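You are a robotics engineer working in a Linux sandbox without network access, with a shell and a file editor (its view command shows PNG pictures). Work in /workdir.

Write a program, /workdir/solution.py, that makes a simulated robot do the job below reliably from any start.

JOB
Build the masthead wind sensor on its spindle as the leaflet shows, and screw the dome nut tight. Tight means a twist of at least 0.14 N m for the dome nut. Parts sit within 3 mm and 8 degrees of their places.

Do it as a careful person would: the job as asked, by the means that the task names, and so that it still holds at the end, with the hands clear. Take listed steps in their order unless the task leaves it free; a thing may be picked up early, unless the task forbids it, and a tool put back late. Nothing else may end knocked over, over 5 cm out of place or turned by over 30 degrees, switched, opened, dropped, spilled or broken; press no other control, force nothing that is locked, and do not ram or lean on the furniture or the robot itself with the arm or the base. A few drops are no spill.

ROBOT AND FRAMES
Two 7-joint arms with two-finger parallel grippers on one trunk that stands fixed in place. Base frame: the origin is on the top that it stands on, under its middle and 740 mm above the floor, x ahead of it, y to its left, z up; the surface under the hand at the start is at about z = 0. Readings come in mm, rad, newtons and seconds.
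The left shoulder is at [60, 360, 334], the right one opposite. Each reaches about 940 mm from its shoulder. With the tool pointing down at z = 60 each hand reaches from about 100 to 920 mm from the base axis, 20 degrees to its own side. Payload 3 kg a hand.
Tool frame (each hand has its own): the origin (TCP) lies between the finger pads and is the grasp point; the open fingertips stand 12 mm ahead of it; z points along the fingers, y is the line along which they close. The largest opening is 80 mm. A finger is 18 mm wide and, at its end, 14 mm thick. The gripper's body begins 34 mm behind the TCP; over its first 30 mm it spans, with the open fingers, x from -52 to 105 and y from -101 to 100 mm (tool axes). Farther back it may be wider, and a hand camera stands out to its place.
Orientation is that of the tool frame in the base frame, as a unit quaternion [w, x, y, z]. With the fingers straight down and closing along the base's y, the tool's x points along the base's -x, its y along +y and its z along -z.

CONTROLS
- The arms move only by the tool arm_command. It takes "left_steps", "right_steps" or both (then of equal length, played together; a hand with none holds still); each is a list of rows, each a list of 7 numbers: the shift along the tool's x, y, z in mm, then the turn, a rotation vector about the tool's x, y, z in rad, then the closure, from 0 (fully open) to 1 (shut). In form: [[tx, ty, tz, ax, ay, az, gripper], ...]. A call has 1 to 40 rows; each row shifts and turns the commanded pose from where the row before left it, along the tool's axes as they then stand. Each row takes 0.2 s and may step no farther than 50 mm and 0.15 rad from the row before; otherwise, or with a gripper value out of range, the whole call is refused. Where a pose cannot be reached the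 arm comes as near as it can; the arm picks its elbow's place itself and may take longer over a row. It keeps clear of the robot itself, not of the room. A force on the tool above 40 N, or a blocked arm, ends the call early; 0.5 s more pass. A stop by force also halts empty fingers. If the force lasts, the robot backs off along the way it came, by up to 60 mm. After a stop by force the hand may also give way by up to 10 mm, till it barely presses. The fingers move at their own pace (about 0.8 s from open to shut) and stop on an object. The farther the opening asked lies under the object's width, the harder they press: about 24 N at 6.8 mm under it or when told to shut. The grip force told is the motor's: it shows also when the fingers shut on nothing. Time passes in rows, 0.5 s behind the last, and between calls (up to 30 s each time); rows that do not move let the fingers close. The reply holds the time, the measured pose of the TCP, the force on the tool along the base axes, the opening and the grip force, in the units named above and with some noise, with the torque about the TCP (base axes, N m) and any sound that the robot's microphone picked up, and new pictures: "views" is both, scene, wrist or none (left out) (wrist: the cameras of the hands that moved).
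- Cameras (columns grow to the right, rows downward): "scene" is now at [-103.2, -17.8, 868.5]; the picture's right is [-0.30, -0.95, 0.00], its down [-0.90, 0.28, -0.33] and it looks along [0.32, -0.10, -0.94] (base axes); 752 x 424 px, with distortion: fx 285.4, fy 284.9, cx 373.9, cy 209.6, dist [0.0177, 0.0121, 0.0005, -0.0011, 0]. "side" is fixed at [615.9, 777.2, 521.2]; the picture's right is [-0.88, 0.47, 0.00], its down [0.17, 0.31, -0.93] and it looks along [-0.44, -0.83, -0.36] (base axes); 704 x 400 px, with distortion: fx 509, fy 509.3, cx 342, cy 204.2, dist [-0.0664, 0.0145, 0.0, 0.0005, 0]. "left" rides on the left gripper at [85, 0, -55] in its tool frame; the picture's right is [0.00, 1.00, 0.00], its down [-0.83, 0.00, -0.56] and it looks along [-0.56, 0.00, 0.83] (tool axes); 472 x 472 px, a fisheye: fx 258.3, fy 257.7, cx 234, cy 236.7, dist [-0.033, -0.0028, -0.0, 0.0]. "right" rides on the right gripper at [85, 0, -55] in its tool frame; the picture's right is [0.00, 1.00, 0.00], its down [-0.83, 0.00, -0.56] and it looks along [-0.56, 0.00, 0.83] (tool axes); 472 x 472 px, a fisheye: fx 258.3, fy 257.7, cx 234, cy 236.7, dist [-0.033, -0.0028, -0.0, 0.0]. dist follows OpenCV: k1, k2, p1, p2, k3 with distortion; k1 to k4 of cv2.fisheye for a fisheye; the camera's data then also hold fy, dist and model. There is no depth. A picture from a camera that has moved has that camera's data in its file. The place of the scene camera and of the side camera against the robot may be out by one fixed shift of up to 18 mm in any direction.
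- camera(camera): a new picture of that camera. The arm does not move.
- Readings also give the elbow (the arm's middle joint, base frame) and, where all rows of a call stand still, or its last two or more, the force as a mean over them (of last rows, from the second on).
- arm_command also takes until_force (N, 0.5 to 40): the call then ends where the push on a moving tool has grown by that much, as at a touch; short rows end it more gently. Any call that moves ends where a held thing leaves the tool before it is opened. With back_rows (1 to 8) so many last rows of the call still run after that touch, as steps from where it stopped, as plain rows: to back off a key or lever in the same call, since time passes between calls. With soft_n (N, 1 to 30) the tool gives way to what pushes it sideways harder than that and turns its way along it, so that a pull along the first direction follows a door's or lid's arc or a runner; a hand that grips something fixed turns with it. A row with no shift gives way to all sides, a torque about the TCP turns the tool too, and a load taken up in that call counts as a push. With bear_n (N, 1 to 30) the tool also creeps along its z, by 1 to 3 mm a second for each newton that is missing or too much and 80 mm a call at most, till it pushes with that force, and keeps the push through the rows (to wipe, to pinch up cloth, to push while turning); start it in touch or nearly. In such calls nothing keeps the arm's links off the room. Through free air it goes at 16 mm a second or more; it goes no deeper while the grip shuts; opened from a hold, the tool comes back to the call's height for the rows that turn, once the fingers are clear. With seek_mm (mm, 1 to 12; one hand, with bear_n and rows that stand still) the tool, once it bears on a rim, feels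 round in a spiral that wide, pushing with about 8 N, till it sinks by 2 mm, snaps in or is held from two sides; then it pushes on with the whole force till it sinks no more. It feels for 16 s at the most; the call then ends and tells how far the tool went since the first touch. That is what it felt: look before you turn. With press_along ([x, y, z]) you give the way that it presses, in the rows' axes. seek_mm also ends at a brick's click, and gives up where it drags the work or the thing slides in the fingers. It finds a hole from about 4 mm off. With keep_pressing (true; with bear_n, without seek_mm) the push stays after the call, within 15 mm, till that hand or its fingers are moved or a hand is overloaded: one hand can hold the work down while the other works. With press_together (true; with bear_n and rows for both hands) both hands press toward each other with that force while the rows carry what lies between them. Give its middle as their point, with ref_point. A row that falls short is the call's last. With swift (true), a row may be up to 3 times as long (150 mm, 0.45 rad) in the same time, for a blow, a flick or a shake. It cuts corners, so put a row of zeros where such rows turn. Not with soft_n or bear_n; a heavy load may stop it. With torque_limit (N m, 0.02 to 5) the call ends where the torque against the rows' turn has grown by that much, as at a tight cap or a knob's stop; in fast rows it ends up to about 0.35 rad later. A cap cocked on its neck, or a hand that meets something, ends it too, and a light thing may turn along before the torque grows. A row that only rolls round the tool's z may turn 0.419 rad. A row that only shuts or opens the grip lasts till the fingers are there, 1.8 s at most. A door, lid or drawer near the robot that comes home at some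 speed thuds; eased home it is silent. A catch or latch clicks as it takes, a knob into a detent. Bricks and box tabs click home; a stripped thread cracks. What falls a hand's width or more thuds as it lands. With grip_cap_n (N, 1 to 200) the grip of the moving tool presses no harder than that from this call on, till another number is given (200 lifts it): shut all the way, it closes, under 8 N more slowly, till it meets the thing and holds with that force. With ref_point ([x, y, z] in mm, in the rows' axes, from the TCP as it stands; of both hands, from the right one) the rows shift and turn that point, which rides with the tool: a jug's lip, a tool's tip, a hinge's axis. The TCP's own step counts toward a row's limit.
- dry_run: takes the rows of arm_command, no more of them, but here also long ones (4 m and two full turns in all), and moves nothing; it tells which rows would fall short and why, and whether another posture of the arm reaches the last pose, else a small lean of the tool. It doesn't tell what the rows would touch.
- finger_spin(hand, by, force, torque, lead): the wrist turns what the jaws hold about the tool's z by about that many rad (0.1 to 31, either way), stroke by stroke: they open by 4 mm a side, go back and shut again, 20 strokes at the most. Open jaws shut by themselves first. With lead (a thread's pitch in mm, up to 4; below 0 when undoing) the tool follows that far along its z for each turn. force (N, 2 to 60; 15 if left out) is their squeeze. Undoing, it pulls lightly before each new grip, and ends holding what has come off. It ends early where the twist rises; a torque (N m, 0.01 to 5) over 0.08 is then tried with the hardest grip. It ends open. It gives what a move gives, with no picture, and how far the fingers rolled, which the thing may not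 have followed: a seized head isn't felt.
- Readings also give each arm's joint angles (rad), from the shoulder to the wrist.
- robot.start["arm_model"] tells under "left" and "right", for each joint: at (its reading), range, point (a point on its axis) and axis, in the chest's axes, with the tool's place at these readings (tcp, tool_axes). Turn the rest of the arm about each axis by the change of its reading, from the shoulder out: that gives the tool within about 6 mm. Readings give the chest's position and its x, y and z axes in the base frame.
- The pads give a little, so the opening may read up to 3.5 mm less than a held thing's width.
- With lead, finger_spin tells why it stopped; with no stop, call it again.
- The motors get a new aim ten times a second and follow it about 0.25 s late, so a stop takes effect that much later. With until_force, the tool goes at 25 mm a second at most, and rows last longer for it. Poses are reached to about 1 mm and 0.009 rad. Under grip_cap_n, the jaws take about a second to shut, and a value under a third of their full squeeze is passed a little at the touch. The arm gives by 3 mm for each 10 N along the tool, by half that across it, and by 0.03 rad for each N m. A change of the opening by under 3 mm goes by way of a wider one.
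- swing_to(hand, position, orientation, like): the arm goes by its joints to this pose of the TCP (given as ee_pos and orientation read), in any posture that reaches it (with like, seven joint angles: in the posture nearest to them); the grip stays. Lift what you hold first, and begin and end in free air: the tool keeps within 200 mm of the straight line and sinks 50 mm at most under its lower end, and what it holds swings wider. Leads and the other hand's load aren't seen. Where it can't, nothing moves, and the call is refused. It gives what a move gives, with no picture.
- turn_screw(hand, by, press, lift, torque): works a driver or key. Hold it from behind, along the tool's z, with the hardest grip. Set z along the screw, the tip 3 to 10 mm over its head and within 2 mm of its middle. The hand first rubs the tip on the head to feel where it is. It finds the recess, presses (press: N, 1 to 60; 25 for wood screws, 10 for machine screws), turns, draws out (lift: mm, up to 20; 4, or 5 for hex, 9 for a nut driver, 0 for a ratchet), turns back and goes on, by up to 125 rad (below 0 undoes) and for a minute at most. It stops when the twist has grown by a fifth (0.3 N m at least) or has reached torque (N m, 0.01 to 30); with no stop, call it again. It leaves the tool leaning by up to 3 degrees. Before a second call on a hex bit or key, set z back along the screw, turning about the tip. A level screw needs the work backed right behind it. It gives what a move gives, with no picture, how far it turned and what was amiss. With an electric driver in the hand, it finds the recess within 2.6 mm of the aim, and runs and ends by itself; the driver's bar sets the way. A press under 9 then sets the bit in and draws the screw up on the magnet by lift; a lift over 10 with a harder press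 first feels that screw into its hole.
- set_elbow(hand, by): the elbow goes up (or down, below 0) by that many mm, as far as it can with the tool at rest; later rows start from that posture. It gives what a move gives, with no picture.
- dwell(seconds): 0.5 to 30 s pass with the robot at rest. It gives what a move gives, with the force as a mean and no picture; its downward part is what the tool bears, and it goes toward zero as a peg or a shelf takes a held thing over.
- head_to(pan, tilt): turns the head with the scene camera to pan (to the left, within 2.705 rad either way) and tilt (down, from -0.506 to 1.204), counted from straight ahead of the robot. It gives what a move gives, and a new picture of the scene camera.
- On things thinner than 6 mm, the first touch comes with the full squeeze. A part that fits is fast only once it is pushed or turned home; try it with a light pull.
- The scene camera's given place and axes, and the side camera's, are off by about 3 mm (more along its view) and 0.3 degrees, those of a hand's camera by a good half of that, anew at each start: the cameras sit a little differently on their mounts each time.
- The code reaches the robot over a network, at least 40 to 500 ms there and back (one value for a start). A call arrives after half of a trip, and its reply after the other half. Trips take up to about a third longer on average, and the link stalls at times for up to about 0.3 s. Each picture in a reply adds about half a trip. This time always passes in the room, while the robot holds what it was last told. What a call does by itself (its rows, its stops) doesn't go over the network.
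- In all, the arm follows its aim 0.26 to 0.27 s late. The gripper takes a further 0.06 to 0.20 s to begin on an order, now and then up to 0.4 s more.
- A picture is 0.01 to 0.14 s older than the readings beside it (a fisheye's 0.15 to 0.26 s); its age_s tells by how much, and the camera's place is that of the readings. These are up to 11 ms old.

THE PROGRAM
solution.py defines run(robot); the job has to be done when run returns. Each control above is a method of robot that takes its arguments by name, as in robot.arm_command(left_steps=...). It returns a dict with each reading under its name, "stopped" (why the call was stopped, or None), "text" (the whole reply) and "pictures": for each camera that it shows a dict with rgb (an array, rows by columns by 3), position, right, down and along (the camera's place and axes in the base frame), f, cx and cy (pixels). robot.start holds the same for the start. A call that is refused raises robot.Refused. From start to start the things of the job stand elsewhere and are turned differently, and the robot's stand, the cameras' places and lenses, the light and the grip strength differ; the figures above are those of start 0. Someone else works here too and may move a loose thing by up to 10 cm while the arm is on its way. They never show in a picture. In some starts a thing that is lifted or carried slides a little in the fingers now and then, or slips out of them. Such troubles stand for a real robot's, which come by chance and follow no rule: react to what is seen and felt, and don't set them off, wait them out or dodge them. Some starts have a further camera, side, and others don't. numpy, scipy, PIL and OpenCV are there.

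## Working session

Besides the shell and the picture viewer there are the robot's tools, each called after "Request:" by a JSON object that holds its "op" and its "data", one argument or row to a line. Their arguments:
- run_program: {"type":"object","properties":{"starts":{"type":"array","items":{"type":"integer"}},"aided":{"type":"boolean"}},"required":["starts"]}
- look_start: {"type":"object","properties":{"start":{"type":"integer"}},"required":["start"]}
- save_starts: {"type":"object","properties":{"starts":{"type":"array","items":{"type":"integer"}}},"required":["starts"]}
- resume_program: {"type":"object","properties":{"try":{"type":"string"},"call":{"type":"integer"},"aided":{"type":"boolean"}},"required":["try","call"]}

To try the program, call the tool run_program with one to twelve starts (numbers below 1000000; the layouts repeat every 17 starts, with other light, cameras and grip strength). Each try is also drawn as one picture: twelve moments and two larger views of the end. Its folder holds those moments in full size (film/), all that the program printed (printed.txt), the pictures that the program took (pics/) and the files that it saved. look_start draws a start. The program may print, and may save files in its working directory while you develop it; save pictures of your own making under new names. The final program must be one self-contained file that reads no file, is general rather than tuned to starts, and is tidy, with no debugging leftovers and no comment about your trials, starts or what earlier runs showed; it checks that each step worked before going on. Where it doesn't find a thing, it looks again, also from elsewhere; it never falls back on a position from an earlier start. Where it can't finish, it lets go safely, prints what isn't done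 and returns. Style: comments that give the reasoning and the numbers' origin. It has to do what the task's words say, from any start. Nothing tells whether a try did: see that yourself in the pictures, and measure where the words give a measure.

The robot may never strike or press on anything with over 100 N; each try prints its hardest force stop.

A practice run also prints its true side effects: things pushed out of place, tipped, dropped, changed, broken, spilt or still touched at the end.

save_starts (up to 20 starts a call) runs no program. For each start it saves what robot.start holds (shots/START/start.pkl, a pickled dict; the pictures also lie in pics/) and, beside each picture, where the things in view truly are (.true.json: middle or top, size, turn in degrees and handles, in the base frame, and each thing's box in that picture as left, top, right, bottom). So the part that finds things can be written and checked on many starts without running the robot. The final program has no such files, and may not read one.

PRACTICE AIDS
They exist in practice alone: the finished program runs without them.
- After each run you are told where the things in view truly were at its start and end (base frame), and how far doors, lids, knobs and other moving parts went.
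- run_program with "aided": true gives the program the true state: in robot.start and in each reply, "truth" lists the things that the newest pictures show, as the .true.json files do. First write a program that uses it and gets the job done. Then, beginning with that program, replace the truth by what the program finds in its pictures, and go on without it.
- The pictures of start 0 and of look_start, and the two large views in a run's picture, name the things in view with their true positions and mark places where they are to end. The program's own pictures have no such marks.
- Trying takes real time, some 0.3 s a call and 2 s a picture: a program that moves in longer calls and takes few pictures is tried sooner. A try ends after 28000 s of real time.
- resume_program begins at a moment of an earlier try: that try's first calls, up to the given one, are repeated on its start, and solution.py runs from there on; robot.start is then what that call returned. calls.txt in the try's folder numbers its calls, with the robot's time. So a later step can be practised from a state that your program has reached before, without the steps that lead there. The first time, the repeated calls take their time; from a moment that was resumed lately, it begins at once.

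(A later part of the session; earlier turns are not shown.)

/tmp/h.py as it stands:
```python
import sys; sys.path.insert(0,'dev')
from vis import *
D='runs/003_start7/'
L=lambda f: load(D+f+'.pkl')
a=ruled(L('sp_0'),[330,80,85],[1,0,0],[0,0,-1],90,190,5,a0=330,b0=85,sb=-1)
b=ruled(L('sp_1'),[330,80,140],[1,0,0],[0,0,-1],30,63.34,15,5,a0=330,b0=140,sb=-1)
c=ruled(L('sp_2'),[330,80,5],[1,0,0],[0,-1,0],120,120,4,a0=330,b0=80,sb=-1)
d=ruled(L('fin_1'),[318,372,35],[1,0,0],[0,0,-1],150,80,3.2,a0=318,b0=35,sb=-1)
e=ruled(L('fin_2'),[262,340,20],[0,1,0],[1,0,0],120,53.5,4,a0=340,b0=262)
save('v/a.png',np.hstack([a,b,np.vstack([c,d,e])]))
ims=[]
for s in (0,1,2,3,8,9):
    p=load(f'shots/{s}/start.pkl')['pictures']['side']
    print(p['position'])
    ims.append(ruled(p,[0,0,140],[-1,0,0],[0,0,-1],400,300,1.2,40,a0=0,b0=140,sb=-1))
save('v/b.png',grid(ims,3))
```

```bash
cd /workdir && cat src/d_arm.py
```

```text
# ---------------------------------------------------------------------------------------------
# The arms: kinematics, what they must keep clear of, and ways from pose to pose
# ---------------------------------------------------------------------------------------------
# Balls round a gripper (tool frame x, y, z, radius), for its distance from the other arm.
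HAND_BALLS = np.array([(0, y, -72, 46) for y in (-75, -25, 25, 75)] + [(0, y, -12, 30) for y in (-45, 0, 45)]
                      + [(90, 0, -68, 26), (45, 0, -85, 20), (-36, 0, -62, 30), (0, 70, -125, 30), (0, -70, -125, 30)], float)
# Elbow-up postures to start the search from; the left arm is the right one's mirror image.
SEEDS = np.array([[*upper, roll, 1.2, spin] for roll, spin in ((0, -0.8), (1.3, -2.3), (-1.3, 0.8)) for upper in (
    (0.5, 0.2, 0.2, 2.3), (1.3, 0.6, -0.8, 2.3), (-0.3, 0.6, 1.0, 2.3), (-0.6, -0.8, 1.5, 2.5), (1.8, -0.8, -1.5, 2.5))])

REST = np.array([-0.65, -0.25, 0., 2.3, 0., 1.1, 0.])       # turned out over its own end of the bench
CRUISE = 32.        # mm: in free air a hand stays over the tallest part, wherever that may have been moved to


class Arm:
    def __init__(self, name, model, chest):
        self.name, self.side = name, 1 if name == 'left' else -1
        self.at, (self.lo, self.hi) = np.array(model['at']), np.array(model['range']).T
        self.hi[3] -= 0.1                                   # elbow and wrist aren't folded all the way:
        self.lo[5] += 0.2                                   # the arm would come too near itself
        self.point, self.axis = apply(chest, model['point']), unit(np.array(model['axis']) @ chest[:3, :3].T)
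        self.tool = chest @ pose(np.array(model['tool_axes']).T, model['tcp'])
        self.skew = np.cross(np.eye(3), self.axis[:, None])
        # Balls round the links (joint, middle, radius). The forearm's last stretch is cranked inward.
        P, A, tcp, z = self.point, self.axis, self.tool[:3, 3], self.tool[:3, 2]
        up, fore, crank = unit(P[2] - P[1]), A[4] * np.sign(A[4] @ (P[4] - P[3])), -self.side * A[5]
        balls = [(0, P[1] + 60 * A[1], 72), (0, P[1] - 60 * A[1], 72), (1, P[1] + 110 * up, 66), (1, P[1] + 200 * up, 66),
                 (2, P[1] + 265 * up, 66), (2, P[3] + 55 * A[3], 62), (2, P[3] - 55 * A[3], 62), (3, P[4] - 325 * fore, 66),
                 (4, P[4] - 260 * fore, 62), (4, P[4] - 200 * fore + 15 * crank, 62), (4, P[4] - 140 * fore + 65 * crank, 48),
                 (4, P[4] - 70 * fore + 85 * crank, 45), (4, P[4] + 75 * crank, 60), (5, P[4], 60),
                 (5, tcp - 207 * z, 52), (5, tcp - 250 * z, 54), (6, tcp - 160 * z, 48)]
        self.link_balls = len(balls)
        balls += [(6, apply(self.tool, b[:3]), b[3]) for b in HAND_BALLS]
        self.ball_joint, self.ball_middle, self.radius = [np.array(c) for c in zip(*balls)]
        self.closure = 0.
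        self.seat = np.zeros(6)                             # how its camera's seat differs from the nominal one
        self.part, self.held, self.width = None, None, 0.   # what it holds, that thing's pose in the tool, its width
        self.exit = None                                    # the pose to back out to from a tight place
        self.claim = None                                   # postures that the other arm must leave room for
        self.shunned = []                                   # postures that the robot refused to swing to

    def frames(self, q):
        d = (np.atleast_2d(q) - self.at)[..., None, None]
        R = np.eye(3) + np.sin(d) * self.skew + (1 - np.cos(d)) * (self.skew @ self.skew)
        F = np.zeros(R.shape[:2] + (4, 4))
        F[..., :3, :3], F[..., :3, 3], F[..., 3, 3] = R, self.point - (R @ self.point[..., None])[..., 0], 1
        for j in range(1, 7):
            F[:, j] = F[:, j - 1] @ F[:, j]
        return F

    def fk(self, q):
        return self.frames(q)[:, 6] @ self.tool

    def balls(self, q):
        F = self.frames(q)[:, self.ball_joint]
        return (F[..., :3, :3] @ self.ball_middle[..., None])[..., 0] + F[..., :3, 3]

    def gap_to(self, middles, radius, parked=False):
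        """The least distance of each set of balls from this arm, as it stands or is about to move."""
        return np.min([(norm(middles[:, :, None] - own, axis=-1) - radius[:, None] - self.radius).min((1, 2))
                       for own in self.balls(REST if parked else self.q if self.claim is None else self.claim)], 0)

    def gap_beside(self, path, other_q):
        """Like gap_to along a path, for hands that are meant to meet: they count only at its end."""
        gaps = norm(self.balls(path)[:, :, None] - self.other.balls(other_q), axis=-1) - self.radius[:, None] - self.other.radius
        gaps[:-1, self.link_balls - 1:, self.link_balls - 1:] = np.inf
        return min(gaps.min() - 5, gaps[-1].min() - 20)

    def slack(self, q):
        return np.minimum(q - self.lo, self.hi - q).min(-1)

    def ik(self, T, q, rounds, shun_limits=0.):
        """Damped least squares, many poses at once. Without shun_limits it moves the joints least,
        as the robot does in rows. 300 mm weigh as much as 1 rad."""
        q, T = np.array(np.atleast_2d(q), float), T.reshape(-1, 4, 4)
        for it in range(rounds + 1):
            F = self.frames(q)
            now = F[:, 6] @ self.tool
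            e = np.c_[(T[:, :3, 3] - now[:, :3, 3]) / 300, rotvec(T[:, :3, :3] @ now[:, :3, :3].transpose(0, 2, 1))]
            miss = norm(e, axis=1)
            if it == rounds or (miss.max() < 1e-4 and not shun_limits):
                return q, miss
            axis = (F[..., :3, :3] @ self.axis[..., None])[..., 0]
            point = (F[..., :3, :3] @ self.point[..., None])[..., 0] + F[..., :3, 3]
            J = np.concatenate([np.cross(axis, now[:, None, :3, 3] - point) / 300, axis], 2)
            e *= np.minimum(1, 0.5 / (miss + 1e-9))[:, None]
            push = shun_limits * (it < rounds - 4) * (np.exp((self.lo - q) / 0.25) - np.exp((q - self.hi) / 0.25))
            free = np.ones_like(q)
            for _ in range(2):          # a second time without the joints that press on their stops
                Jf = J * free[..., None]
                Jt = Jf.transpose(0, 2, 1)
                dq = free * push + (Jf @ np.linalg.solve(Jt @ Jf + 1e-3 * np.eye(6), e[..., None] - Jt @ push[..., None]))[..., 0]
                free = free * ~(((q >= self.hi) & (dq > 0)) | ((q <= self.lo) & (dq < 0)))
                if free.all():
                    break
            q = np.clip(q + dq * np.minimum(1, 0.5 / (np.abs(dq).max(1) + 1e-9))[:, None], self.lo, self.hi)

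    def follow(self, q, poses):
        """The postures that straight rows through these poses lead to; None if they can't be followed."""
        out, T = [q], self.fk(q)[0]
        for goal in poses:
            w, d = rotvec(T[:3, :3].T @ goal[:3, :3]), goal[:3, 3] - T[:3, 3]
            n = int(max(norm(d) / 12, norm(w) / 0.07)) + 1
            for a in np.arange(1, n + 1) / n:
                (q,), miss = self.ik(pose(T[:3, :3] @ rot(w * a), T[:3, 3] + a * d), out[-1], 4)
                if miss[0] > 3e-3 or self.slack(q) < 0.04 or np.abs(q - out[-1]).max() > 0.35:
                    return None
                out.append(q)
            T = goal
        return np.array(out)


class Room:
    """Named clouds of points, each with the margin that is to be kept from it."""

    def __init__(self):
        self.things, self.merged = {}, {}

    def put(self, name, points, margin):
        self.things[name], self.merged = (np.asarray(points, float), margin), {}

    def forget(self, name):
        self.things.pop(name, None)
        self.merged = {}

    def cloud(self, skip=()):
        if skip not in self.merged:
            use = [thing for name, thing in self.things.items() if name not in skip]
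            points = np.vstack([p for p, _ in use])
            self.merged[skip] = points, np.concatenate([np.full(len(p), float(m)) for p, m in use]), cKDTree(points)
        return self.merged[skip]

    def hand_gap(self, T, opening, skip=(), far=12., floor=0.):
        """How far a gripper at each of these poses is from breaking a margin (mm, at most `far`)."""
        (points, margins, _), (mid, half), T = self.cloud(skip), hand_boxes(opening), T.reshape(-1, 4, 4)
        corners = (mid[:, None] + half[:, None] * CORNERS).reshape(-1, 3)
        height = T[:, 2, :3] @ corners.T + T[:, 2, 3:] - floor
        # The fingertips are meant to come close to the bench; the rest keeps 3 mm off.
        gap = np.where(corners[:, 2] > -10, 8 * height - 4, height - 3).min(1, initial=far)
        centre = T[:, :3, 3] - 70 * T[:, :3, 2]
        for first in range(0, len(T), 100):
            c = centre[first:first + 100]
            i, j = np.nonzero((c * c).sum(1)[:, None] + (points * points).sum(1) - 2 * c @ points.T < (135 + far) ** 2)
            i += first
            local = np.einsum('nk,nkj->nj', points[j] - T[i, :3, 3], T[i, :3, :3]).astype(np.float32)
            least = np.full(len(i), 1e3, np.float32)
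            for m, h in zip(mid.astype(np.float32), half.astype(np.float32)):
                x, y, z = (np.abs(local - m) - h).T
                outside = np.sqrt(np.maximum(x, 0) ** 2 + np.maximum(y, 0) ** 2 + np.maximum(z, 0) ** 2)
                least = np.minimum(least, outside + np.minimum(np.maximum(np.maximum(x, y), z), 0))
            np.minimum.at(gap, i, least - margins[j])
        return gap

    def ball_gap(self, middles, radius, skip=()):
        _, margins, tree = self.cloud(skip)
        d, j = tree.query(middles.reshape(-1, 3), distance_upper_bound=130)
        d = (d - np.append(margins, 0)[j]).reshape(middles.shape[:-1])
        return (np.minimum(d, middles[..., 2]) - radius).min(-1)


class Setback(Exception):
    """A step didn't go as planned; the caller looks again and tries anew."""


class Mover:
    def __init__(self, robot):
        self.robot, self.room, self.random = robot, Room(), np.random.default_rng(0)
        chest = pose(np.array(robot.start['chest axes']).T, robot.start['chest position'])
        self.arms = self.left, self.right = [Arm(n, robot.start['arm_model'][n], chest) for n in ('left', 'right')]
        self.left.other, self.right.other = self.right, self.left
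        self.note(robot.start, *self.arms)
        # The robot's own fixed parts: the camera stand between the arms, its head, the arms' feet.
        self.room.put('stand', np.vstack([tube_cloud((0, 0, 0), (0, 0, 50), 54, 10), tube_cloud((0, 0, 50), (0, 0, 95), 40, 12),
                                          box_cloud((-118, 72), (-29, 29), (92, 120), 10), tube_cloud((-10, 0, 118), (-140, 0, 800), 20, 20)]), 8)
        self.room.put('head', tube_cloud((-90, 0, 780), (-90, 0, 1000), 130, 40), 20)
        for name, y in (('left foot', 360), ('right foot', -360)):
            self.room.put(name, np.vstack([tube_cloud((60, y, 0), (60, y, 140), 76, 14), tube_cloud((60, y, 140), (60, y, 230), 58, 16),
                                           box_cloud((-95, 60), (y - 96, y + 96), (0, 60), 20)]), 6)

    def note(self, reply, *unsure):
        """Take in a reply's readings. Rows go on from the commanded pose (`aim`), not from the
        measured one (`T`); where the robot chose its own end, the measured pose stands in for it."""
        for arm in self.arms:
            if arm.name + '_ee_pos' in reply:
                w, x, y, z = reply[arm.name + '_orientation']
                arm.T = pose(Rotation.from_quat([x, y, z, w]).as_matrix(), reply[arm.name + '_ee_pos'])
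                arm.q, arm.opening = np.array(reply[arm.name + '_joint angles']), reply[arm.name + '_opening']
                arm.force = np.array(reply[arm.name + '_force'])
                if arm in unsure:
                    arm.aim = arm.T
        return reply

    def pictures(self, *arms):
        """A picture is up to 0.26 s old, so the arms rest first; their readings then place the cameras."""
        self.note(self.robot.dwell(seconds=0.5))
        grippers = [(a.T, a.opening) for a in self.arms]
        links = [ball for a in self.arms for ball in zip(a.balls(a.q)[0, :a.link_balls], a.radius)]
        return [View(self.robot.camera(camera=a.name)['pictures'][a.name], a.T @ CAMERA, a.seat, grippers, links) for a in arms]

    # -- clearance ----------------------------------------------------------------------------
    def arm_gap(self, arm, q, parked=False):
        """The least distance of the links from the room, the arm's own shoulder and the other arm
        (as it stands, or as it would stand if parked)."""
        C, r, n = arm.balls(q), arm.radius, arm.link_balls
        gaps = [self.room.ball_gap(C[:, 2:8], r[2:8] + 6, (arm.name + ' foot',)), self.room.ball_gap(C[:, 8:n], r[8:n] + 3),
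                (norm(C[:, 12:, None] - C[:, None, :4], axis=-1) - r[12:, None] - r[:4]).min((1, 2)) - 5,
                # Nothing is known of the room beyond the bench, so the arm stays over it.
                (np.minimum(np.minimum(C[..., 0] + 330, 800 - C[..., 0]), 860 - np.abs(C[..., 1])) - r).min(1),
                arm.other.gap_to(C, r, parked) - 15]
        return np.min(gaps + [100 * norm(np.atleast_2d(q) - bad, axis=1) - 25 for bad in arm.shunned], 0)

    def gap(self, arm, q):
        T = arm.fk(q)
        gap = np.minimum(self.arm_gap(arm, q), self.room.hand_gap(T, arm.opening, floor=CRUISE))
        if arm.part:
            load = apply(arm.held, arm.part.shape.cloud[::2]) @ T[:, :3, :3].transpose(0, 2, 1) + T[:, None, :3, 3]
            gap = np.min([gap, self.room.ball_gap(load, 3.), load[..., 2].min(1) - CRUISE, arm.other.gap_to(load[:, ::4], np.zeros(1))], 0)
        return gap

    def postures(self, arm, T, parked=False):
        """For each pose the best posture and its cost (infinite where there is none): near the
        present one, off the joints' stops, well clear of things, and with the elbow high."""
        _, first, again = np.unique(np.round(T.reshape(-1, 16), 2) + 0., axis=0, return_index=True, return_inverse=True)
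        T, seeds = T.reshape(-1, 4, 4)[first], np.vstack([arm.q, SEEDS])
        q, miss = arm.ik(np.repeat(T, len(seeds), 0), np.tile(seeds, (len(T), 1)), 28, 0.4)
        slack, cost = arm.slack(q), np.full(len(q), np.inf)
        ok = np.flatnonzero((miss < 2e-3) & (slack > 0.12) & (q[:, 3] > 0.75))      # not stretched straight
        if len(ok):
            gap, elbow = self.arm_gap(arm, q[ok], parked), arm.balls(q[ok])[:, 5:7, 2].mean(1)
            cost[ok] = np.where(gap > 3, 0.25 * np.abs(q[ok] - arm.q).max(1) + 4 * np.maximum(0, 0.4 - slack[ok])
                                + np.maximum(0, 30 - gap) / 30 + np.maximum(0, 560 - elbow) / 250, np.inf)
        best = (cost.reshape(len(T), -1).argmin(1) + len(seeds) * np.arange(len(T)))[again.ravel()]
        return q[best], cost[best]

    # -- ways through free air ----------------------------------------------------------------
    def clear_along(self, arm, q, ends):
        """A way keeps 10 mm beyond all margins, save near an end that is tighter than that itself."""
        for part in (q[2::5], q):       # a quick look first
            if len(part):
                p = arm.fk(part)[:, :3, 3]
                need = np.min([np.minimum(10, gap - 1 + 0.1 * norm(p - end, axis=1)) for end, gap in ends], 0)
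                if (self.gap(arm, part) < need).any():
                    return False
        return True

    def route(self, arm, goal):
        """The shortest chain of straight joint moves to the goal, checked lazily. Ways over the two
        ends are tried first, then ever more random postures near those already known."""
        ends = [(arm.fk(q)[0, :3, 3], self.gap(arm, q)[0]) for q in (arm.q, goal)]
        nodes, known = [arm.q, goal], {}
        for attempt in range(5):
            if attempt == 1:
                for q in (arm.q, goal):
                    T = arm.fk(q)[0]
                    away = np.array([G for d in (60, 140, 240, 340) for G in (shift(0, 0, d) @ T, T @ shift(0, 0, -d))])
                    found, miss = arm.ik(away, np.tile(q, (len(away), 1)), 15)
                    nodes += list(found[miss < 1e-2])
            elif attempt > 1:
                a, b = np.array(nodes)[self.random.integers(len(nodes), size=(2, 60 * attempt))]
                q = a + (b - a) * self.random.random((len(a), 1)) + self.random.normal(0, 0.12 * attempt, a.shape)
                q = np.clip(q, arm.lo + 0.15, arm.hi - 0.15)
                nodes += list(q[(self.gap(arm, q) > 10) & (arm.fk(q)[:, 2, 2] < 0.3)][:12 * attempt])
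            Q = np.array(nodes)
            P = arm.fk(Q)[:, :3, 3]
            cost = norm(Q[:, None] - Q, axis=2) + norm(P[:, None] - P, axis=2) / 150 + 0.3
            for _ in range(40 * attempt + 1):
                heap, done = [(0., [0])], set()
                while heap and heap[0][1][-1] != 1:
                    c, path = heapq.heappop(heap)
                    if path[-1] not in done:
                        done.add(path[-1])
                        for j in set(range(len(Q))) - done:
                            if known.get(frozenset((path[-1], j)), True):
                                heapq.heappush(heap, (c + cost[path[-1], j], path + [j]))
                if not heap:
                    break
                path = heap[0][1]
                for i, j in zip(path, path[1:]):
                    if frozenset((i, j)) not in known:
                        steps = np.linspace(Q[i], Q[j], int(np.abs(Q[j] - Q[i]).max() / 0.035) + 2)
                        known[frozenset((i, j))] = self.clear_along(arm, steps, ends)
                    if not known[frozenset((i, j))]:
                        break
                else:
                    return Q[path]
        return None

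    def swing(self, arm, q, T):
        x, y, z, w = Rotation.from_matrix(T[:3, :3]).as_quat()
        try:
            reply = self.robot.swing_to(hand=arm.name, position=T[:3, 3].tolist(), orientation=[w, x, y, z], like=q.tolist())
        except self.robot.Refused as why:
            print('REFUSED', arm.name, why, arm.q, q, arm.other.q)  #D
            arm.shunned.append(q)
            return False
        arm.aim = T
        self.note(reply, *(self.arms if reply['stopped'] else ()))
        self.feel(arm)
        if reply['stopped']:
            raise Setback(reply['stopped'])
        return True

    def travel(self, arm, q, T):
        """Go to pose T in posture q; False if no way is found. Swings are kept short (1.2 rad), so
        that the robot's own way is the one that was checked."""
        for _ in range(3):
            path = self.route(arm, q) if self.arm_gap(arm, q)[0] > 0 else None
            if path is None:
                break
            stops = [s for a, b in zip(path, path[1:]) for s in np.linspace(a, b, int(np.abs(b - a).max() / 1.2) + 2)[1:]]
            if all(self.swing(arm, s, arm.fk(s)[0]) for s in stops[:-1]) and self.swing(arm, q, T):
                return True
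        return False

    def go_to_best(self, arm, poses, costs):
        """Travel to the best of these poses that can be reached; False if there is none."""
        order = np.argsort(costs, kind='stable')
        for first in range(0, min(len(order), 400), 20):
            batch = order[first:first + 20]
            q, cost = self.postures(arm, poses[batch])
            if any(np.isfinite(cost[i]) and self.travel(arm, q[i], poses[batch[i]]) for i in np.argsort(cost + costs[batch])[:4]):
                return True
        return False

    def park(self, arm):
        """If the other arm bars the way, that one goes first."""
        def rest(a):
            return np.abs(a.q - REST).max() < 0.3 or self.travel(a, REST, a.fk(REST)[0])
        if not (rest(arm) or (rest(arm.other) and rest(arm))):
            raise Setback(f'no way to park the {arm.name} arm')

    # -- rows ---------------------------------------------------------------------------------
    def feel(self, arm):
        """The pads give by up to 3.5 mm; jaws that have closed farther have lost what they held."""
        if arm.part and arm.opening < arm.width - 4.5:
            raise Setback(f'the {arm.part.name} slipped out of the fingers')

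    def command(self, arm, rows, **options):
        """True if the rows ran to their end."""
        for first in range(0, len(rows), 40):
            reply = self.robot.arm_command(**{arm.name + '_steps': rows[first:first + 40]}, views='none', **options)
            self.note(reply, *([arm] if reply['stopped'] else []))
            self.feel(arm)
            if reply['stopped']:
                return False
        return True

    def move(self, arm, goal, step=20., spin=0.14, **options):
        w, d = rotvec(arm.aim[:3, :3].T @ goal[:3, :3]), goal[:3, 3] - arm.aim[:3, 3]
        n = int(max(norm(d) / step, norm(w) / spin)) + 1
        rows = [[*((arm.aim[:3, :3] @ rot(w * i / n)).T @ d / n).tolist(), *(w / n).tolist(), arm.closure] for i in range(n)]
        arm.aim = goal
        return self.command(arm, rows, **options)

    def glide(self, arm, goal, **options):
        """A straight move that is to meet nothing."""
        if not self.move(arm, goal, **options) or apart(arm.T, goal)[0] > 4:
            arm.aim = arm.T
            raise Setback(f'the {arm.name} hand was held up on its way')

    def grip(self, arm, opening):
        closure = float(np.clip(1 - opening / 80, 0, 1))
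        if closure != arm.closure:
            arm.closure = closure
            self.command(arm, [[0.] * 6 + [closure]])
```

```bash
cd /workdir && cat src/e_look.py
```

```text
# ---------------------------------------------------------------------------------------------
# Looking: where the things are, and where a camera has to be to see them
# ---------------------------------------------------------------------------------------------
BENCH = (30, -640), (720, 640)       # the corners of the stretch of bench that is searched
KIT = ('vane hub', 'nose weight', 'tail fin', 'spacer collar', 'cup hub', 'cup arm 1', 'cup arm 2', 'cup arm 3', 'dome nut')


class Part:
    def __init__(self, name):
        self.name, self.kind = name, name.rstrip(' 123')
        self.shape, self.T = SHAPES[self.kind], None
        self.mounted = False
        self.sure = False       # its pose is good enough to plan a grasp by

    @property
    def middle(self):
        return apply(self.T, self.shape.mid)


class Watcher(Mover):
    def __init__(self, robot):
        super().__init__(robot)
        self.parts, self.base, self.fixtures = {name: Part(name) for name in KIT}, None, []

    def set_part(self, part, T):
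        part.T = T
        if T is None:
            self.room.forget(part.name)
        else:
            self.room.put(part.name, apply(T, part.shape.cloud), 2.5)

    def set_base(self, T):
        self.base = T
        self.room.put('base', apply(T, np.vstack([box_cloud((-42, 42), (-50, 50), (0, 7), 5), tube_cloud((0, 0, 5), (0, 0, HOUSING_TOP), 19.5, 4)])), 2)
        self.room.put('spindle', apply(T, tube_cloud((0, 0, HOUSING_TOP), (0, 0, SPINDLE_TOP), 4, 3)), 2.5)

    def blockers(self, *save):
        return [(BASE, self.base)] + self.fixtures + [(p.shape, p.T) for p in self.parts.values() if p not in save and p.T is not None]

    def loose_parts(self):
        return [p for p in self.parts.values() if not p.mounted]

    # -- taking the cameras somewhere ---------------------------------------------------------
    def vantage(self, arm, point, rate, distances, skip=()):
        """Take the hand's camera to the place round `point` that rate(azimuth, elevation, distance,
        roll) finds cheapest, among those with a free line of sight. False if there is none."""
        wishes = np.array([(a, e, d, r) for a in range(-180, 180, 15) for d in distances
                           for e, r in ((15, 180), (28, 180), (42, 180), (56, 180), (72, 180), (85, 0), (65, 0), (45, 0))])
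        poses = np.array([eye_pose(point, *w) for w in wishes])
        eyes = (poses @ CAMERA)[:, :3, 3]
        sight = point + np.linspace(0.25, 0.9, 14)[:, None] * (eyes - point)[:, None]
        hand = HAND_BALLS[:, :3] @ poses[:, :3, :3].transpose(0, 2, 1) + poses[:, None, :3, 3]
        ok = np.flatnonzero((self.room.ball_gap(sight, 6., skip) > 0) & (arm.other.gap_to(hand, HAND_BALLS[:, 3]) > 18))
        ok = ok[self.room.hand_gap(poses[ok], arm.opening, floor=CRUISE) > 8]
        costs = np.array([rate(*w) for w in wishes[ok]])
        return self.go_to_best(arm, poses[ok], costs)

    def sweep(self, spots):
        """Pictures of the bench: each hand looks at these spots (x, y, elevation, distance) on its own side."""
        views = []
        for arm in self.arms if self.left.T[0, 3] > self.right.T[0, 3] else self.arms[::-1]:
            self.park(arm.other)
            for x, y, elevation, distance in spots:
                wishes = [(a, more) for more in (0, 70, 140) for a in (0, -45, 45, -90)]
                poses = np.array([eye_pose(np.array([x, arm.side * y, 0.]), arm.side * a, elevation, distance + more) for a, more in wishes])
                ok = self.room.hand_gap(poses, arm.opening) > 8
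                if self.go_to_best(arm, poses[ok], np.array([abs(a) / 90 + more / 50 for a, more in wishes])[ok]):
                    views += self.pictures(arm)
        return views

    def close_ups(self, point, wishes, skip, distances=(150, 190, 250, 320)):
        """Pictures of a point by the nearer hand, one for each wished elevation, from sides well apart."""
        for arm in sorted(self.arms, key=lambda a: -a.side * point[1]):
            self.park(arm.other)
            views = []
            for elevation in wishes:
                def rate(a, e, d, r):
                    way = (eye_pose(point, a, e, d, r) @ CAMERA)[:3, 3] - point
                    return abs(e - elevation) / 25 + d / 70 + sum(max(0, 60 - angle(way, v.T[:3, 3] - point)) / 12 for v in views)
                if self.vantage(arm, point, rate, distances, skip):
                    views += self.pictures(arm)
            if len(views) == len(wishes):
                return views
        raise Setback('no place to look from')

    # -- finding things -----------------------------------------------------------------------
    def find_fixtures(self, views):
        """The leaflet, the base and the racks. Nothing is kept unless all of them are seen."""
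        plan, half_turn, found = BenchPlan(views, *BENCH), np.arange(-90, 90, 5), []
        # Of the leaflet only the foot is matched, which lies in the same place for every view.
        for shape, solid, turns in ((LEAFLET, block((0, 70), (-210, 210), (0, 1), 'plain'), np.arange(-45, 46, 3)),
                                    (BASE, block((-42, 42), (-50, 50), (0, 5), 'plain'), half_turn),
                                    *[(rack, rack.solids[0], half_turn) for rack in RACKS[::-1]]):
            fits = [(share, *fit(shape, T, views, (6, 6, 0.01, 0.01, 0.01, 4), COARSE, found))
                    for share, T in plan.candidates([solid], np.eye(4), turns, 2)]
            share, T, score = max(fits, key=lambda f: f[0] + f[2])
            if share + score < 0.75:
                return False
            found.append((shape, T))
            plan.take_out(shape, T)
        (_, leaflet), (_, base), *racks = found
        self.fixtures = [(LEAFLET, leaflet)] + racks
        self.set_base(base)
        self.room.put('racks', np.vstack([apply(T, box_cloud(*np.c_[s.corners.min(0), s.corners.max(0)], 5)) for s, T in racks]), 3)
        side = np.vstack([np.linspace((0, 0), (152, 263), 30), np.linspace((152, 263), (193, 0), 8)])
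        self.room.put('leaflet', apply(leaflet, [(x, y, z) for x, z in side for y in range(-210, 211, 10)]), 9)
        return True

    def settle(self, kind, T, views, blockers, rounds=COARSE):
        """Fit a loose part near pose T, in the four nearest views that show it. It is taken to lie
        flat unless the pictures speak against that: it may lean on the base plate or a neighbour."""
        shape, keys = SHAPES[kind], apply(T, SHAPES[kind].cloud[::20])
        views = sorted((v for v in views if v.shows(keys, blockers).mean() > 0.5), key=lambda v: norm(v.T[:3, 3] - T[:3, 3]))[:4]
        T, score = fit(shape, laid_flat(kind, T), views, (4, 4, 0.1, 0.5, 0.5, 12), rounds, blockers)
        if kind in SOCKETS and score > 0.2:
            T, score = best_fit(shape, socket_turns(kind, T), views, (1, 1, 0.1, 0.1, 0.1, 12), blockers, COARSE[2:])
        if len(views) > 1 and score > 0.2:
            tilted, better = fit(shape, T, views, (3, 3, 3, 12, 12, 8), rounds, blockers)
            if better > score + 0.07:
                return tilted, better
        return T, score

    def likeliest(self, kind, plan, close):
        """(worth, pose, usual) of the place where the plan's views best show a part of that kind.
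        In far views the unusual ways of lying are hard to tell, so they count less."""
        guesses, best, tries = [], (0., None, False), 5 if close else 3
        for k, rest in enumerate(RESTS[kind]):
            turns = [0] if kind in ROUND and abs(rest[2, 2]) > 0.99 else np.arange(0, 360, 12)
            guesses += [(0.7 * share - (k > 0) * (0.05 if close else 0.15), k, T)
                        for share, T in plan.candidates(SHAPES[kind].solids, rest, turns, tries) if share > 0.1]
        for share, k, T in sorted(guesses, key=lambda g: -g[0])[:2 * tries]:
            if share + 0.8 > best[0]:       # edge scores hardly exceed 0.8
                T, score = self.settle(kind, T, plan.views, plan.blockers, COARSE if close else COARSE[1:])
                if share + score > best[0]:
                    best = share + score, T, k == 0
        return best

    def find_parts(self, views, parts, around=None, reach=0.):
        """Place those of the parts that these views show, on the whole bench or (from close views)
        within reach of a point; return the others. In shade white passes for grey and grey for black,
        so the most certain part is placed first, and its spot is then closed to the others."""
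        close = around is not None
        plan = BenchPlan(views, *((around[:2] - reach, around[:2] + reach) if close else BENCH), self.blockers(*parts))
        missing, options = list(parts), {}
        for shape, T in plan.blockers[1:]:
            if shape not in RACKS:
                plan.take_out(shape, T)
        if self.parts['tail fin'] in parts:         # it stands in a rack; for the others the racks are left out
            options['tail fin'] = self.likeliest('tail fin', plan, close)
        for shape, T in self.fixtures[1:]:
            plan.take_out(shape, T)
        while missing:
            options = {kind: options.get(kind) or self.likeliest(kind, plan, close) for kind in dict.fromkeys(p.kind for p in missing)}
            part = max(missing, key=lambda p: options[p.kind][0])
            worth, T, usual = options.pop(part.kind)
            part.dbg = (usual, worth)  #D
            if worth < 0.65:        # true parts come to 0.9 and more, chance likenesses to 0.6
                break
            self.set_part(part, T)
            plan.take_out(part.shape, T)
            part.sure = close or (usual and worth > 1.)
            missing.remove(part)
            options = {kind: o for kind, o in options.items() if o[1] is None or norm(apply(o[1], SHAPES[kind].mid) - part.middle) > 60}
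        return missing

    def calibrate(self):
        """Each camera sits a millimetre or two off its nominal place, which is more than the play of
        a bore on the spindle. Pictures of the base from several sides tell the seats and the base's pose."""
        found, views = [], {}
        for arm in sorted(self.arms, key=lambda a: -np.abs(a.q - REST).max()):
            self.park(arm.other)
            views[arm], centre = [], apply(self.base, (0, 0, 70))
            for wish in ((-80, 56, 180), (-135, 28, 180), (-30, 28, 180), (-100, 45, 0)):
                def rate(a, e, d, r):
                    return (abs(wrap(a - arm.side * wish[0])) + 2 * abs(e - wish[1]) + abs(r - wish[2]) / 3 + d / 3) / 40
                if self.vantage(arm, centre, rate, (170, 210), ('base', 'spindle')):
                    views[arm] += self.pictures(arm)
            T, score = fit(BASE, self.base, views[arm], (8, 8, 0.01, 0.01, 0.01, 5), COARSE + FINE, self.blockers()[1:], arm.seat)
            print('cal', arm.name, len(views[arm]), round(score, 2), T[:2, 3], arm.seat[:3], deg(arm.seat[3:]))  #D
            if len(views[arm]) < 3 or score < 0.5:
                raise Setback('the base was not seen well enough')
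            found.append(T)
        self.set_base(shift(*np.mean([T[:2, 3] for T in found], 0), 0) @ turn(EZ, heading(sum(T[:3, 0] for T in found))))
        for arm in self.arms:
            fit(BASE, self.base, views[arm], (0.01,) * 6, FINE, self.blockers()[1:], arm.seat)
        return views[self.left] + views[self.right]

    def search(self, parts):
        """Look over the whole bench from 270 mm up, and for what is missing again from other spots.
        Until the parts are found the hands keep over the tallest one, the fin in its rack."""
        self.room.put('unseen', box_cloud((150, 700), (-600, 600), (64, 65), 25), 10)
        views = []
        try:
            for spots in (((400, 150, 85, 270), (280, 400, 85, 270), (170, 130, 85, 270)),
                          ((520, 330, 70, 330), (150, 560, 85, 400), (60, 190, 85, 330), (330, 30, 85, 300))):
                views += self.sweep(spots)
                missing = self.find_parts(views, parts)
                if not missing:
                    break
        finally:
            self.room.forget('unseen')
        for part in missing:
            self.set_part(part, None)
        return views

    def survey(self):
        # Until the leaflet is found, the hands keep over its height wherever it could stand.
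        self.room.put('unseen', box_cloud((330, 800), (-450, 450), (0, 275), 30), 10)
        views = []
        for spots in (((500, 170, 65, 460), (230, 200, 85, 410)), ((600, 330, 55, 520), (300, 40, 85, 450), (230, 400, 85, 420))):
            views += self.sweep(spots)
            if self.find_fixtures(views):
                break
        else:
            raise Setback('the base, the leaflet or a rack is not to be seen')
        views += self.search(self.loose_parts())
        views += self.calibrate()
        for view in views:
            view.T = view.mount @ twist(view.seat)
        for part in self.loose_parts():
            if part.T is not None:
                self.set_part(part, self.settle(part.kind, part.T, views, self.blockers(part), COARSE[1:])[0])
        for part in self.loose_parts():
            # What touches something else may lean on it, or have been mixed up with it.
            part.sure = part.sure and (part.kind == 'tail fin' or self.room.cloud((part.name,))[2].query(apply(part.T, part.shape.cloud))[0].min() > 6)
        return views

    def inspect(self, part):
        """Find the part anew in two close pictures. Look-alikes next to it are found anew with it."""
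        point = part.middle
        others = [p for p in self.loose_parts() if p is not part and p.T is not None and norm(p.middle - point) < 75
                  and p.shape.solids[0].colour == part.shape.solids[0].colour]
        views = self.close_ups(point, (72, 50), tuple(p.name for p in (part, *others)))
        self.dbgviews = views  #D
        # Whoever moves a thing takes it 100 mm at most; 50 more take in all of its outline.
        for p in self.find_parts(views, [part, *others], point, 150.):
            p.sure = False
        return part.sure
```

```bash
cd /workdir && cat src/f_hands.py; cat dev/h.py; cat dev/fake.py
```

```text
# ---------------------------------------------------------------------------------------------
# Grasps, and plans for taking a part up and bringing it somewhere
# ---------------------------------------------------------------------------------------------
HOVER = 45.          # mm over a grasp: the part is then in the middle of the hand's picture
PLAY = 5.            # mm between each open finger and the part; a part's place is known to about 1 mm
STANDOFF = 170.      # mm that a hand backs away from a hand-over before it may swing freely

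# T is the tool's pose in the part's frame; a part can be mounted only from a `final` grasp.
Grasp = collections.namedtuple('Grasp', 'T width cost final')
# One end of a carry: the arm holds the part, which is at pose T, and has posture q in the air over it.
Station = collections.namedtuple('Station', 'cost arm grasp T q')


def fingertip_depth(lean):
    """The fingers end 12 mm ahead of the TCP and are 18 mm wide."""
    return 12 * abs(np.cos(rad(lean))) + 9 * abs(np.sin(rad(lean)))


def astride(x, tips, lean, flip, roll=0):
    """The fingers on both sides of a part's bar at x, down to the height `tips`."""
    height = tips + fingertip_depth(lean)
    return about((0, 0, 3.6), turn(EX, roll)) @ shift(x + (height - 3.6) * np.tan(rad(lean)), 0, height) @ turn(EY, lean) @ turn(EZ, flip) @ DOWN


@functools.cache
def grasps_of(kind):
    flips = (0, 180)
    if kind == 'cup arm':
        # It is mounted from above by its bar. It lies with that side sideways, so one hand takes it
        # across the cup's rim and passes it to the other.
        def rim(side, height, roll, lean, flip):
            return shift(*CUP_MIDDLE) @ turn(EX, -90 * side) @ turn(EZ, roll) @ up(height) @ turn(EY, lean) @ turn(EZ, flip) @ DOWN
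        return ([Grasp(astride(10, 1, lean, flip), 7.4, abs(lean) / 30, True) for lean in (0, -10, -20) for flip in flips]
                + [Grasp(rim(side, 2.5 if side > 0 else 1 + fingertip_depth(lean), roll, lean, flip), 2 * CUP_RADIUS, abs(roll) / 40 + abs(lean - 14) / 60, False)
                   for side in (1, -1) for roll in (0, 15, -15, 30, -30, 45, -45) for lean in (0, 14, 28) for flip in flips])
    if kind == 'nose weight':
        # By the bar close to the peg, the fingertips just over the hub's deck; else by the round weight.
        return ([Grasp(astride(x, 1, lean, flip), 8., abs(lean) / 30 + flip / 400 + (14 - x) / 8, True)
                 for x in (14, 10) for lean in (0, 12, -10, -20) for flip in flips]
                + [Grasp(astride(37, -2, lean, flip, roll), 14.5, abs(lean) / 40, False) for roll in range(0, 360, 30) for lean in (0, 15, 30) for flip in flips])
    if kind == 'tail fin':
        return ([Grasp(astride(25, -5, lean, flip), 8., abs(lean) / 30 + flip / 400, True) for lean in (0, 15, -10) for flip in flips]
                + [Grasp(astride(58, 0.6, lean, flip, roll), 7., abs(lean) / 40, False) for roll in (90, -90) for lean in (0, 15) for flip in flips])
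    # Round parts are held across their drum. The two lowest sit so far down the spindle that it
    # would meet the palm; leaning by 42 degrees lets it pass between the palm and the camera. The
    # nut is held high, so that the fingers stay over the cups while they turn it.
    drum = SHAPES[kind].solids[0].corners
    final = {'cup hub': {0: 0, 42: 0.5, 58: 1}, 'dome nut': {0: 0}}.get(kind, {42: 0, 58: 1})
    grasps = []
    for lean in (0, 20, -25, 42, -42, 58, -58, 90, -90, 122, -122, 138, -138, 180):
        depth = (6.5 if kind == 'dome nut' and lean == 0 else 1.8) + fingertip_depth(lean)
        height = depth if abs(lean) <= 90 else drum[:, 2].max() - depth
        grasps += [Grasp(turn(EZ, a) @ up(height) @ DOWN @ turn(EY, lean), 2 * drum[:, 0].max(), final.get(lean, 0.3), lean in final) for a in range(0, 360, 10)]
    return grasps


def hands_fit(giver, takers):
    """Which of the takers' grasps stay 4 mm clear of the giver's hand, open or shut, as the taker
    comes in along its fingers and the giver then leaves along its own."""
    room, high = Room(), up(1000)
    room.put('hand', apply(high @ giver.T, np.vstack([box_cloud(*np.c_[m - h, m + h], 5) for opening in (giver.width, giver.width + 2 * PLAY)
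                                                      for m, h in zip(*hand_boxes(opening))])), 4)
    ok = []
    for taker in takers:
        ways = [taker.T @ up(-d) for d in (0, 12, 25, 50)] + [shift(*giver.T[:3, 2] * d) @ taker.T for d in (12, 25, 50)]
        ok.append(all(room.hand_gap(high @ np.array(T), opening, far=1.).min() > 0
                      for T, opening in ((ways[:1], taker.width), (ways[:4], taker.width + 2 * PLAY), (ways[4:], taker.width))))
    return ok


class Planner(Watcher):
    def stroke(self, arm, q, *poses):
        """The postures along straight rows from posture q through the poses, if they are clear."""
        path = arm.follow(q, poses)
        return path if path is not None and self.arm_gap(arm, path, True).min() > 0 else None

    def stations(self, part, grasps, places, rise, touched=(), arms=None):
        """The ways to hold the part at these places, which are (pose, cost), coming straight down by
        `rise` mm; the cheapest first. `touched` names the things that the fingers come close to."""
        ways = [(g, T, cost) for g in grasps for T, cost in places if (T @ g.T)[2, 2] < -0.5]
        tools, gap = np.array([T @ g.T for g, T, _ in ways]).reshape(-1, 4, 4), np.zeros(len(ways))
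        for width in {g.width for g in grasps}:
            i = [k for k, way in enumerate(ways) if way[0].width == width]
            for h in np.arange(0, rise + 1, rise / 3):
                here = self.room.hand_gap(up(h) @ tools[i], width + 2 * PLAY, (part.name, *touched), 8.)
                gap[i] = np.minimum(gap[i], here) if h else here
                i = [k for k in i if gap[k] > 0]
        free, found = np.flatnonzero(gap > 0), []
        for arm in (arms or self.arms) if len(free) else ():
            for k, q, cost in zip(free, *self.postures(arm, up(rise) @ tools[free], True)):
                grasp, T, extra = ways[k]
                across = max(0, -arm.side * T[1, 3]) / 300
                found.append(Station(cost + extra + grasp.cost + (8 - gap[k]) / 8 + across, arm, grasp, T, q))
        return sorted((s for s in found if np.isfinite(s.cost)), key=lambda s: s.cost)

    def works(self, station):
        return self.stroke(station.arm, station.q, station.T @ station.grasp.T) is not None

    def carry(self, picks, settings):
        """The best pick and setting that one hand can do in one grasp."""
        pairs = [(p, s) for p in picks for s in settings if p.arm is s.arm and p.grasp is s.grasp]
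        pairs.sort(key=lambda pair: pair[0].cost + pair[1].cost + 0.15 * np.abs(pair[0].q - pair[1].q).max())
        return next((pair for pair in pairs[:40] if self.works(pair[0]) and self.works(pair[1])), None)

    def meeting(self, giver, given, taker, taken):
        """Where in the air the part can change hands: the giver's station, and the taker's posture
        at its standoff. The hands come from their own sides and, as far as they can, from above."""
        left, right = [g.T[:3, 2] for g in ((given, taken) if giver is self.left else (taken, given))]
        y = unit(right - left)
        z = unit(-left - right) if angle(left, right) < 170 else unit(np.cross(y, given.T[:3, 1]))
        upright = pose([np.cross(y, z), y, z]) @ shift(*-given.T[:3, 3])
        wishes = self.random.uniform((200, -200, 150, -35, -80, -50), (480, 200, 300, 35, 30, 50), (400, 6))
        poses = np.array([shift(*w[:3]) @ turn(EZ, w[5]) @ turn(EX, w[3]) @ turn(EY, w[4]) @ upright for w in wishes])
        for grasp in (given, taken):
            for back in (0, STANDOFF / 2, STANDOFF):
                poses = poses[self.room.hand_gap(poses @ grasp.T @ up(-back), 60, far=21., floor=CRUISE) > 20]
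        for batch in np.array_split(poses, len(poses) // 40 + 1)[:4] if len(poses) else ():
            (q1, cost1), (q2, cost2) = self.postures(giver, batch @ given.T, True), self.postures(taker, batch @ taken.T, True)
            cost = cost1 + cost2 + batch[:, 2, 3] / 150     # low, in case it should fall
            for k in [k for k in np.argsort(cost)[:8] if np.isfinite(cost[k])]:
                out = self.stroke(giver, q1[k], batch[k] @ given.T @ up(-STANDOFF))
                back = self.stroke(taker, q2[k], batch[k] @ taken.T @ up(-STANDOFF))
                if out is not None and back is not None and min(giver.gap_beside(out, q2[k]), taker.gap_beside(back, q1[k])) > 0:
                    return Station(cost[k], giver, given, batch[k], q1[k]), back[-1]
        return None

    def relay(self, picks, settings):
        """The best pick and setting by different hands, and their meeting."""
        pairs, fits, failed = [(p, s) for p in picks[:60] for s in settings[:60] if p.arm is not s.arm], {}, 0
        for pick, setting in sorted(pairs, key=lambda pair: pair[0].cost + pair[1].cost):
            key = id(pick.grasp), id(setting.grasp)
            if key not in fits:
                fits[key] = hands_fit(pick.grasp, [setting.grasp])[0]
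            if fits[key] and failed < 6 and self.works(pick) and self.works(setting):
                meeting = self.meeting(pick.arm, pick.grasp, setting.arm, setting.grasp)
                if meeting:
                    return pick, setting, meeting
                failed += 1
        return None

    def spare_places(self, part, rests):
        """(pose, cost) for laying the part down out of the way: on open bench that both hands reach."""
        spots = np.array([(x, y, 10.) for x in range(200, 561, 30) for y in range(-420, 421, 30)])
        room = np.minimum(self.room.cloud((part.name,))[2].query(spots)[0], norm(spots - self.base[:3, 3], axis=1) - 90)
        cost = (np.maximum(0, 130 - room) / 30 + norm(spots - (360, 0, 10), axis=1) / 300)[room > 55]
        spots, places = spots[room > 55], []
        for _ in range(min(4, len(spots))):
            k = cost.argmin()
            places += [(shift(*spots[k, :2], 0) @ turn(EZ, a) @ rest, cost[k] + extra) for rest, extra in rests for a in range(0, 360, 60)]
            cost = cost + 5 * (norm(spots - spots[k], axis=1) < 100)
        return places
# dev harness, appended after the src pieces
import pickle, time, sys, os, copy
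from PIL import Image
np.set_printoptions(precision=2, suppress=True, linewidth=170)
class Spy:
    """counts calls, keeps the last reply"""
    def __init__(s, robot, n=0): s.r, s.n, s.start, s.Refused, s.last, s.truth = robot, n, robot.start, robot.Refused, robot.start, robot.start.get('truth')
    def __getattr__(s, k):
        f = getattr(s.r, k)
        def g(**kw):
            s.n += 1
            r = f(**kw)
            if 'clock' in r: s.last = r
            if r.get('truth'): s.truth = r['truth']
            if r.get('stopped'): print('   [%d] %s stopped: %s' % (s.n, k, r['stopped']))
            if 'sound' in r and r['sound']: print('   [%d] sound: %s' % (s.n, r['sound']))
            return r
        return g
def checkpoint(job, tag):
    r = job.robot; job.robot = None
    shapes = {n: p.shape for n, p in job.parts.items()}
    d = {k: v for k, v in job.__dict__.items() if k not in ('parts', 'room', 'arms', 'left', 'right', 'robot', 'dbgviews', 'fixtures')}
    d['_fix'] = [T for _, T in job.fixtures]
    d['_parts'] = [{k: v for k, v in p.__dict__.items() if k != 'shape'} for p in job.parts.values()]
    d['_things'] = job.room.things
    d['_arms'] = [{k: v for k, v in a.__dict__.items() if k != 'other'} for a in job.arms]
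    d['_n'] = r.n
    pickle.dump(d, open(f'ck_{tag}.pkl', 'wb')); job.robot = r
    print(f'== checkpoint {tag} at call {r.n} clock {r.last.get("clock")}', flush=True)
def restore(cls, robot, path):
    d = pickle.load(open(path, 'rb')); job = cls.__new__(cls)
    job.room = Room(); job.room.things = d.pop('_things'); job.parts = {}
    for pd in d.pop('_parts'):
        p = Part(pd['name']); p.__dict__.update(pd); job.parts[p.name] = p
    job.fixtures = list(zip([LEAFLET] + RACKS[::-1], d.pop('_fix', [])))
    arms = []
    for ad in d.pop('_arms'):
        a = Arm.__new__(Arm); a.claim = None; a.__dict__.update(ad); arms.append(a)
    job.arms = job.left, job.right = arms; arms[0].other, arms[1].other = arms[1], arms[0]
    job.robot = Spy(robot, d.pop('_n')) if robot is not None else None; job.__dict__.update(d)
    return job
def truth_pose(t):
    c = shift(*t['centre']) @ turn(EZ, t['yaw']); n = t['name']
    if n == 'cup arm': return c @ turn(EY, -14) @ turn(EX, 88) @ shift(-28.7, 5.5, -4)
    if n == 'nose weight': return c @ turn(EY, 16.5) @ shift(-24, 0, 1.2) if t['tilt'] < 45 else c @ turn(EX, 90) @ shift(-24, 0, 1.2)
    if n == 'tail fin': return c @ turn(EY, 2.3) @ shift(-58.3, 0, -9.5)
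    return shift(*t['centre'][:2], t['foot_top_z'][0]) @ turn(EZ, t['yaw'])
def truth_survey(job, truth):
    T = {t['name']: t for t in truth}; f = np.array(T['tail fin']['centre'], float)
    B = np.array([f[0] + 2, f[1] - 292, 0]); job.set_base(shift(*B))
    job.room.put('racks', B + np.vstack([box_cloud((-73, -48), (207, 310), (0, 24), 5), box_cloud((-33, -8), (-352, -188), (0, 24), 5)]), 2)
    L = T['leaflet']; TL = shift(*L['centre'][:2], 0) @ turn(EZ, L['yaw'] + 90)
    P = box_cloud((0, 10), (-210, 210), (0, 265), 14); P[:, 0] += -97 + P[:, 2] * 0.47
    job.room.put('leaflet', apply(TL, np.vstack([P, box_cloud((-60, 97), (-180, 180), (0, 10), 30)])), 10)
    k = 0
    for t in truth:
        if t['name'] == 'leaflet': continue
        n = t['name']
        if n == 'cup arm': k += 1; n += f' {k}'
        job.parts[n] = Part(n); job.parts[n].sure = True; job.set_part(job.parts[n], truth_pose(t))
def overlay(view, items, centre=None, fov=130, n=480, g=0.65):
    """virtual pinhole crop around centre with model edges"""
    if centre is None: centre = apply(items[0][1], items[0][0].mid)
    eye = view.T[:3, 3]; a = unit(centre - eye); up = EZ if abs(a[2]) < 0.97 else -view.T[:3, 1]
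    r = unit(np.cross(a, up)); d = np.cross(a, r); s = n / fov; D = norm(centre - eye)
    t = (np.arange(n) + .5) / s - fov / 2
    m = view.project(centre + t[None, :, None] * r + t[:, None, None] * d)
    im = (255 * (read(view.rgb, m) / 255.) ** g).astype(np.uint8).copy()
    for (shape, T), col in zip(items, [(255, 0, 255), (0, 255, 255), (255, 255, 0), (0, 255, 0)] * 4):
        i = shape.edges_seen(apply(inv(T), eye)); P = apply(T, shape.points[i]); P = P[view.shows(P)] - eye
        P = P * (D / (P @ a))[:, None]
        for x, y in zip((P @ r + fov / 2) * s, (P @ d + fov / 2) * s):
            if 0 <= x < n and 0 <= y < n: im[int(y), int(x)] = col; im[int(y), min(int(x) + 1, n - 1)] = col
    return im
def sheet(f, ims, n=3):
    ims = list(ims)
    while len(ims) % n and len(ims) > n: ims.append(np.zeros_like(ims[0]))
    Image.fromarray(np.vstack([np.hstack(ims[i:i + n]) for i in range(0, len(ims), n)])).save(f)
def keep(tag, **kw):
    def slim(v):
        if isinstance(v, View): d = dict(v.__dict__); d.pop('tones', None); d.pop('colours', None); return ('view', d)
        if isinstance(v, (list, tuple)): return [slim(x) for x in v]
        if isinstance(v, Shape): return ('shape', next((k for k, s in SHAPES.items() if s is v), 'base'))
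        return v
    pickle.dump({k: slim(v) for k, v in kw.items()}, open(tag + '.pkl', 'wb'))
def unkeep(f):
    def fat(v):
        if isinstance(v, tuple) and v[0] == 'view':
            d = v[1]
            w = View(dict(rgb=d['rgb'], f=d['focal'][0], fy=d['focal'][1], cx=d['centre'][0], cy=d['centre'][1], dist=d['dist']), d['mount'], d.get('seat', np.zeros(6)), d['grippers'], d.get('links', ()))
            w.T = d['T']; return w
        if isinstance(v, tuple) and v[0] == 'shape': return SHAPES.get(v[1], BASE)
        if isinstance(v, list): return [fat(x) for x in v]
        return v
    return {k: fat(v) for k, v in pickle.load(open(f, 'rb')).items()}
def show(job, arm, tag=''):
    r = job.robot.last
    print(f'[{job.robot.n}]', tag, arm.name, 't', r['clock'], arm.T[:3, 3].round(1), 'F', arm.force, 'Tq', r[arm.name + '_torque'], 'open', arm.opening, r[arm.name + '_grip_force'], r['stopped'] or '', flush=True)
def diff(A, B):
    return f'd={(A[:3, 3] - B[:3, 3]).round(2)} r={deg(rotvec(A[:3, :3] @ B[:3, :3].T)).round(1)}'
def truth_of(job, name):
    return [{k: t[k] for k in ('centre', 'yaw', 'tilt')} for t in job.robot.truth or [] if t['name'] == name]

def err(p, truth):
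    G = min((truth_pose(t) for t in truth if t['name'] == p.kind), key=lambda G: norm(apply(G, p.shape.mid) - p.middle))
    r = angle(G[:3, 2], p.T[:3, 2]) if p.kind in ROUND else deg(norm(rotvec(G[:3, :3].T @ p.T[:3, :3])))
    return norm(apply(G, p.shape.mid) - p.middle), r
"""kinematic stand-in for the robot, for planning tests"""
import sys; sys.path.insert(0, '/workdir/dev')
from S import *
import json
def load_start(n):
    st = pickle.load(open(f'/workdir/shots/{n}/start.pkl', 'rb'))
    things = {}
    for cam in ('scene', 'side', 'left', 'right'):
        f = f'/workdir/shots/{n}/pics/000_{cam}.true.json'
        if os.path.exists(f):
            for t in json.load(open(f))['things']: things[(t['name'], tuple(t['centre']))] = t
    st['truth'] = list(things.values())
    return st
if __name__ == '__main__':
    for n in range(17):
        st = load_start(n); print(n, len(st['truth']), st['left_ee_pos'], st['right_ee_pos'], st['chest position'], [(t['name'], t['centre'], t['tilt'], t['foot_top_z']) for t in st['truth'] if (t['name'], t['tilt']) not in (('cup arm', 88), ('nose weight', 16), ('nose weight', 17), ('tail fin', 2)) and (t['tilt'] or t['foot_top_z'][0])])
```

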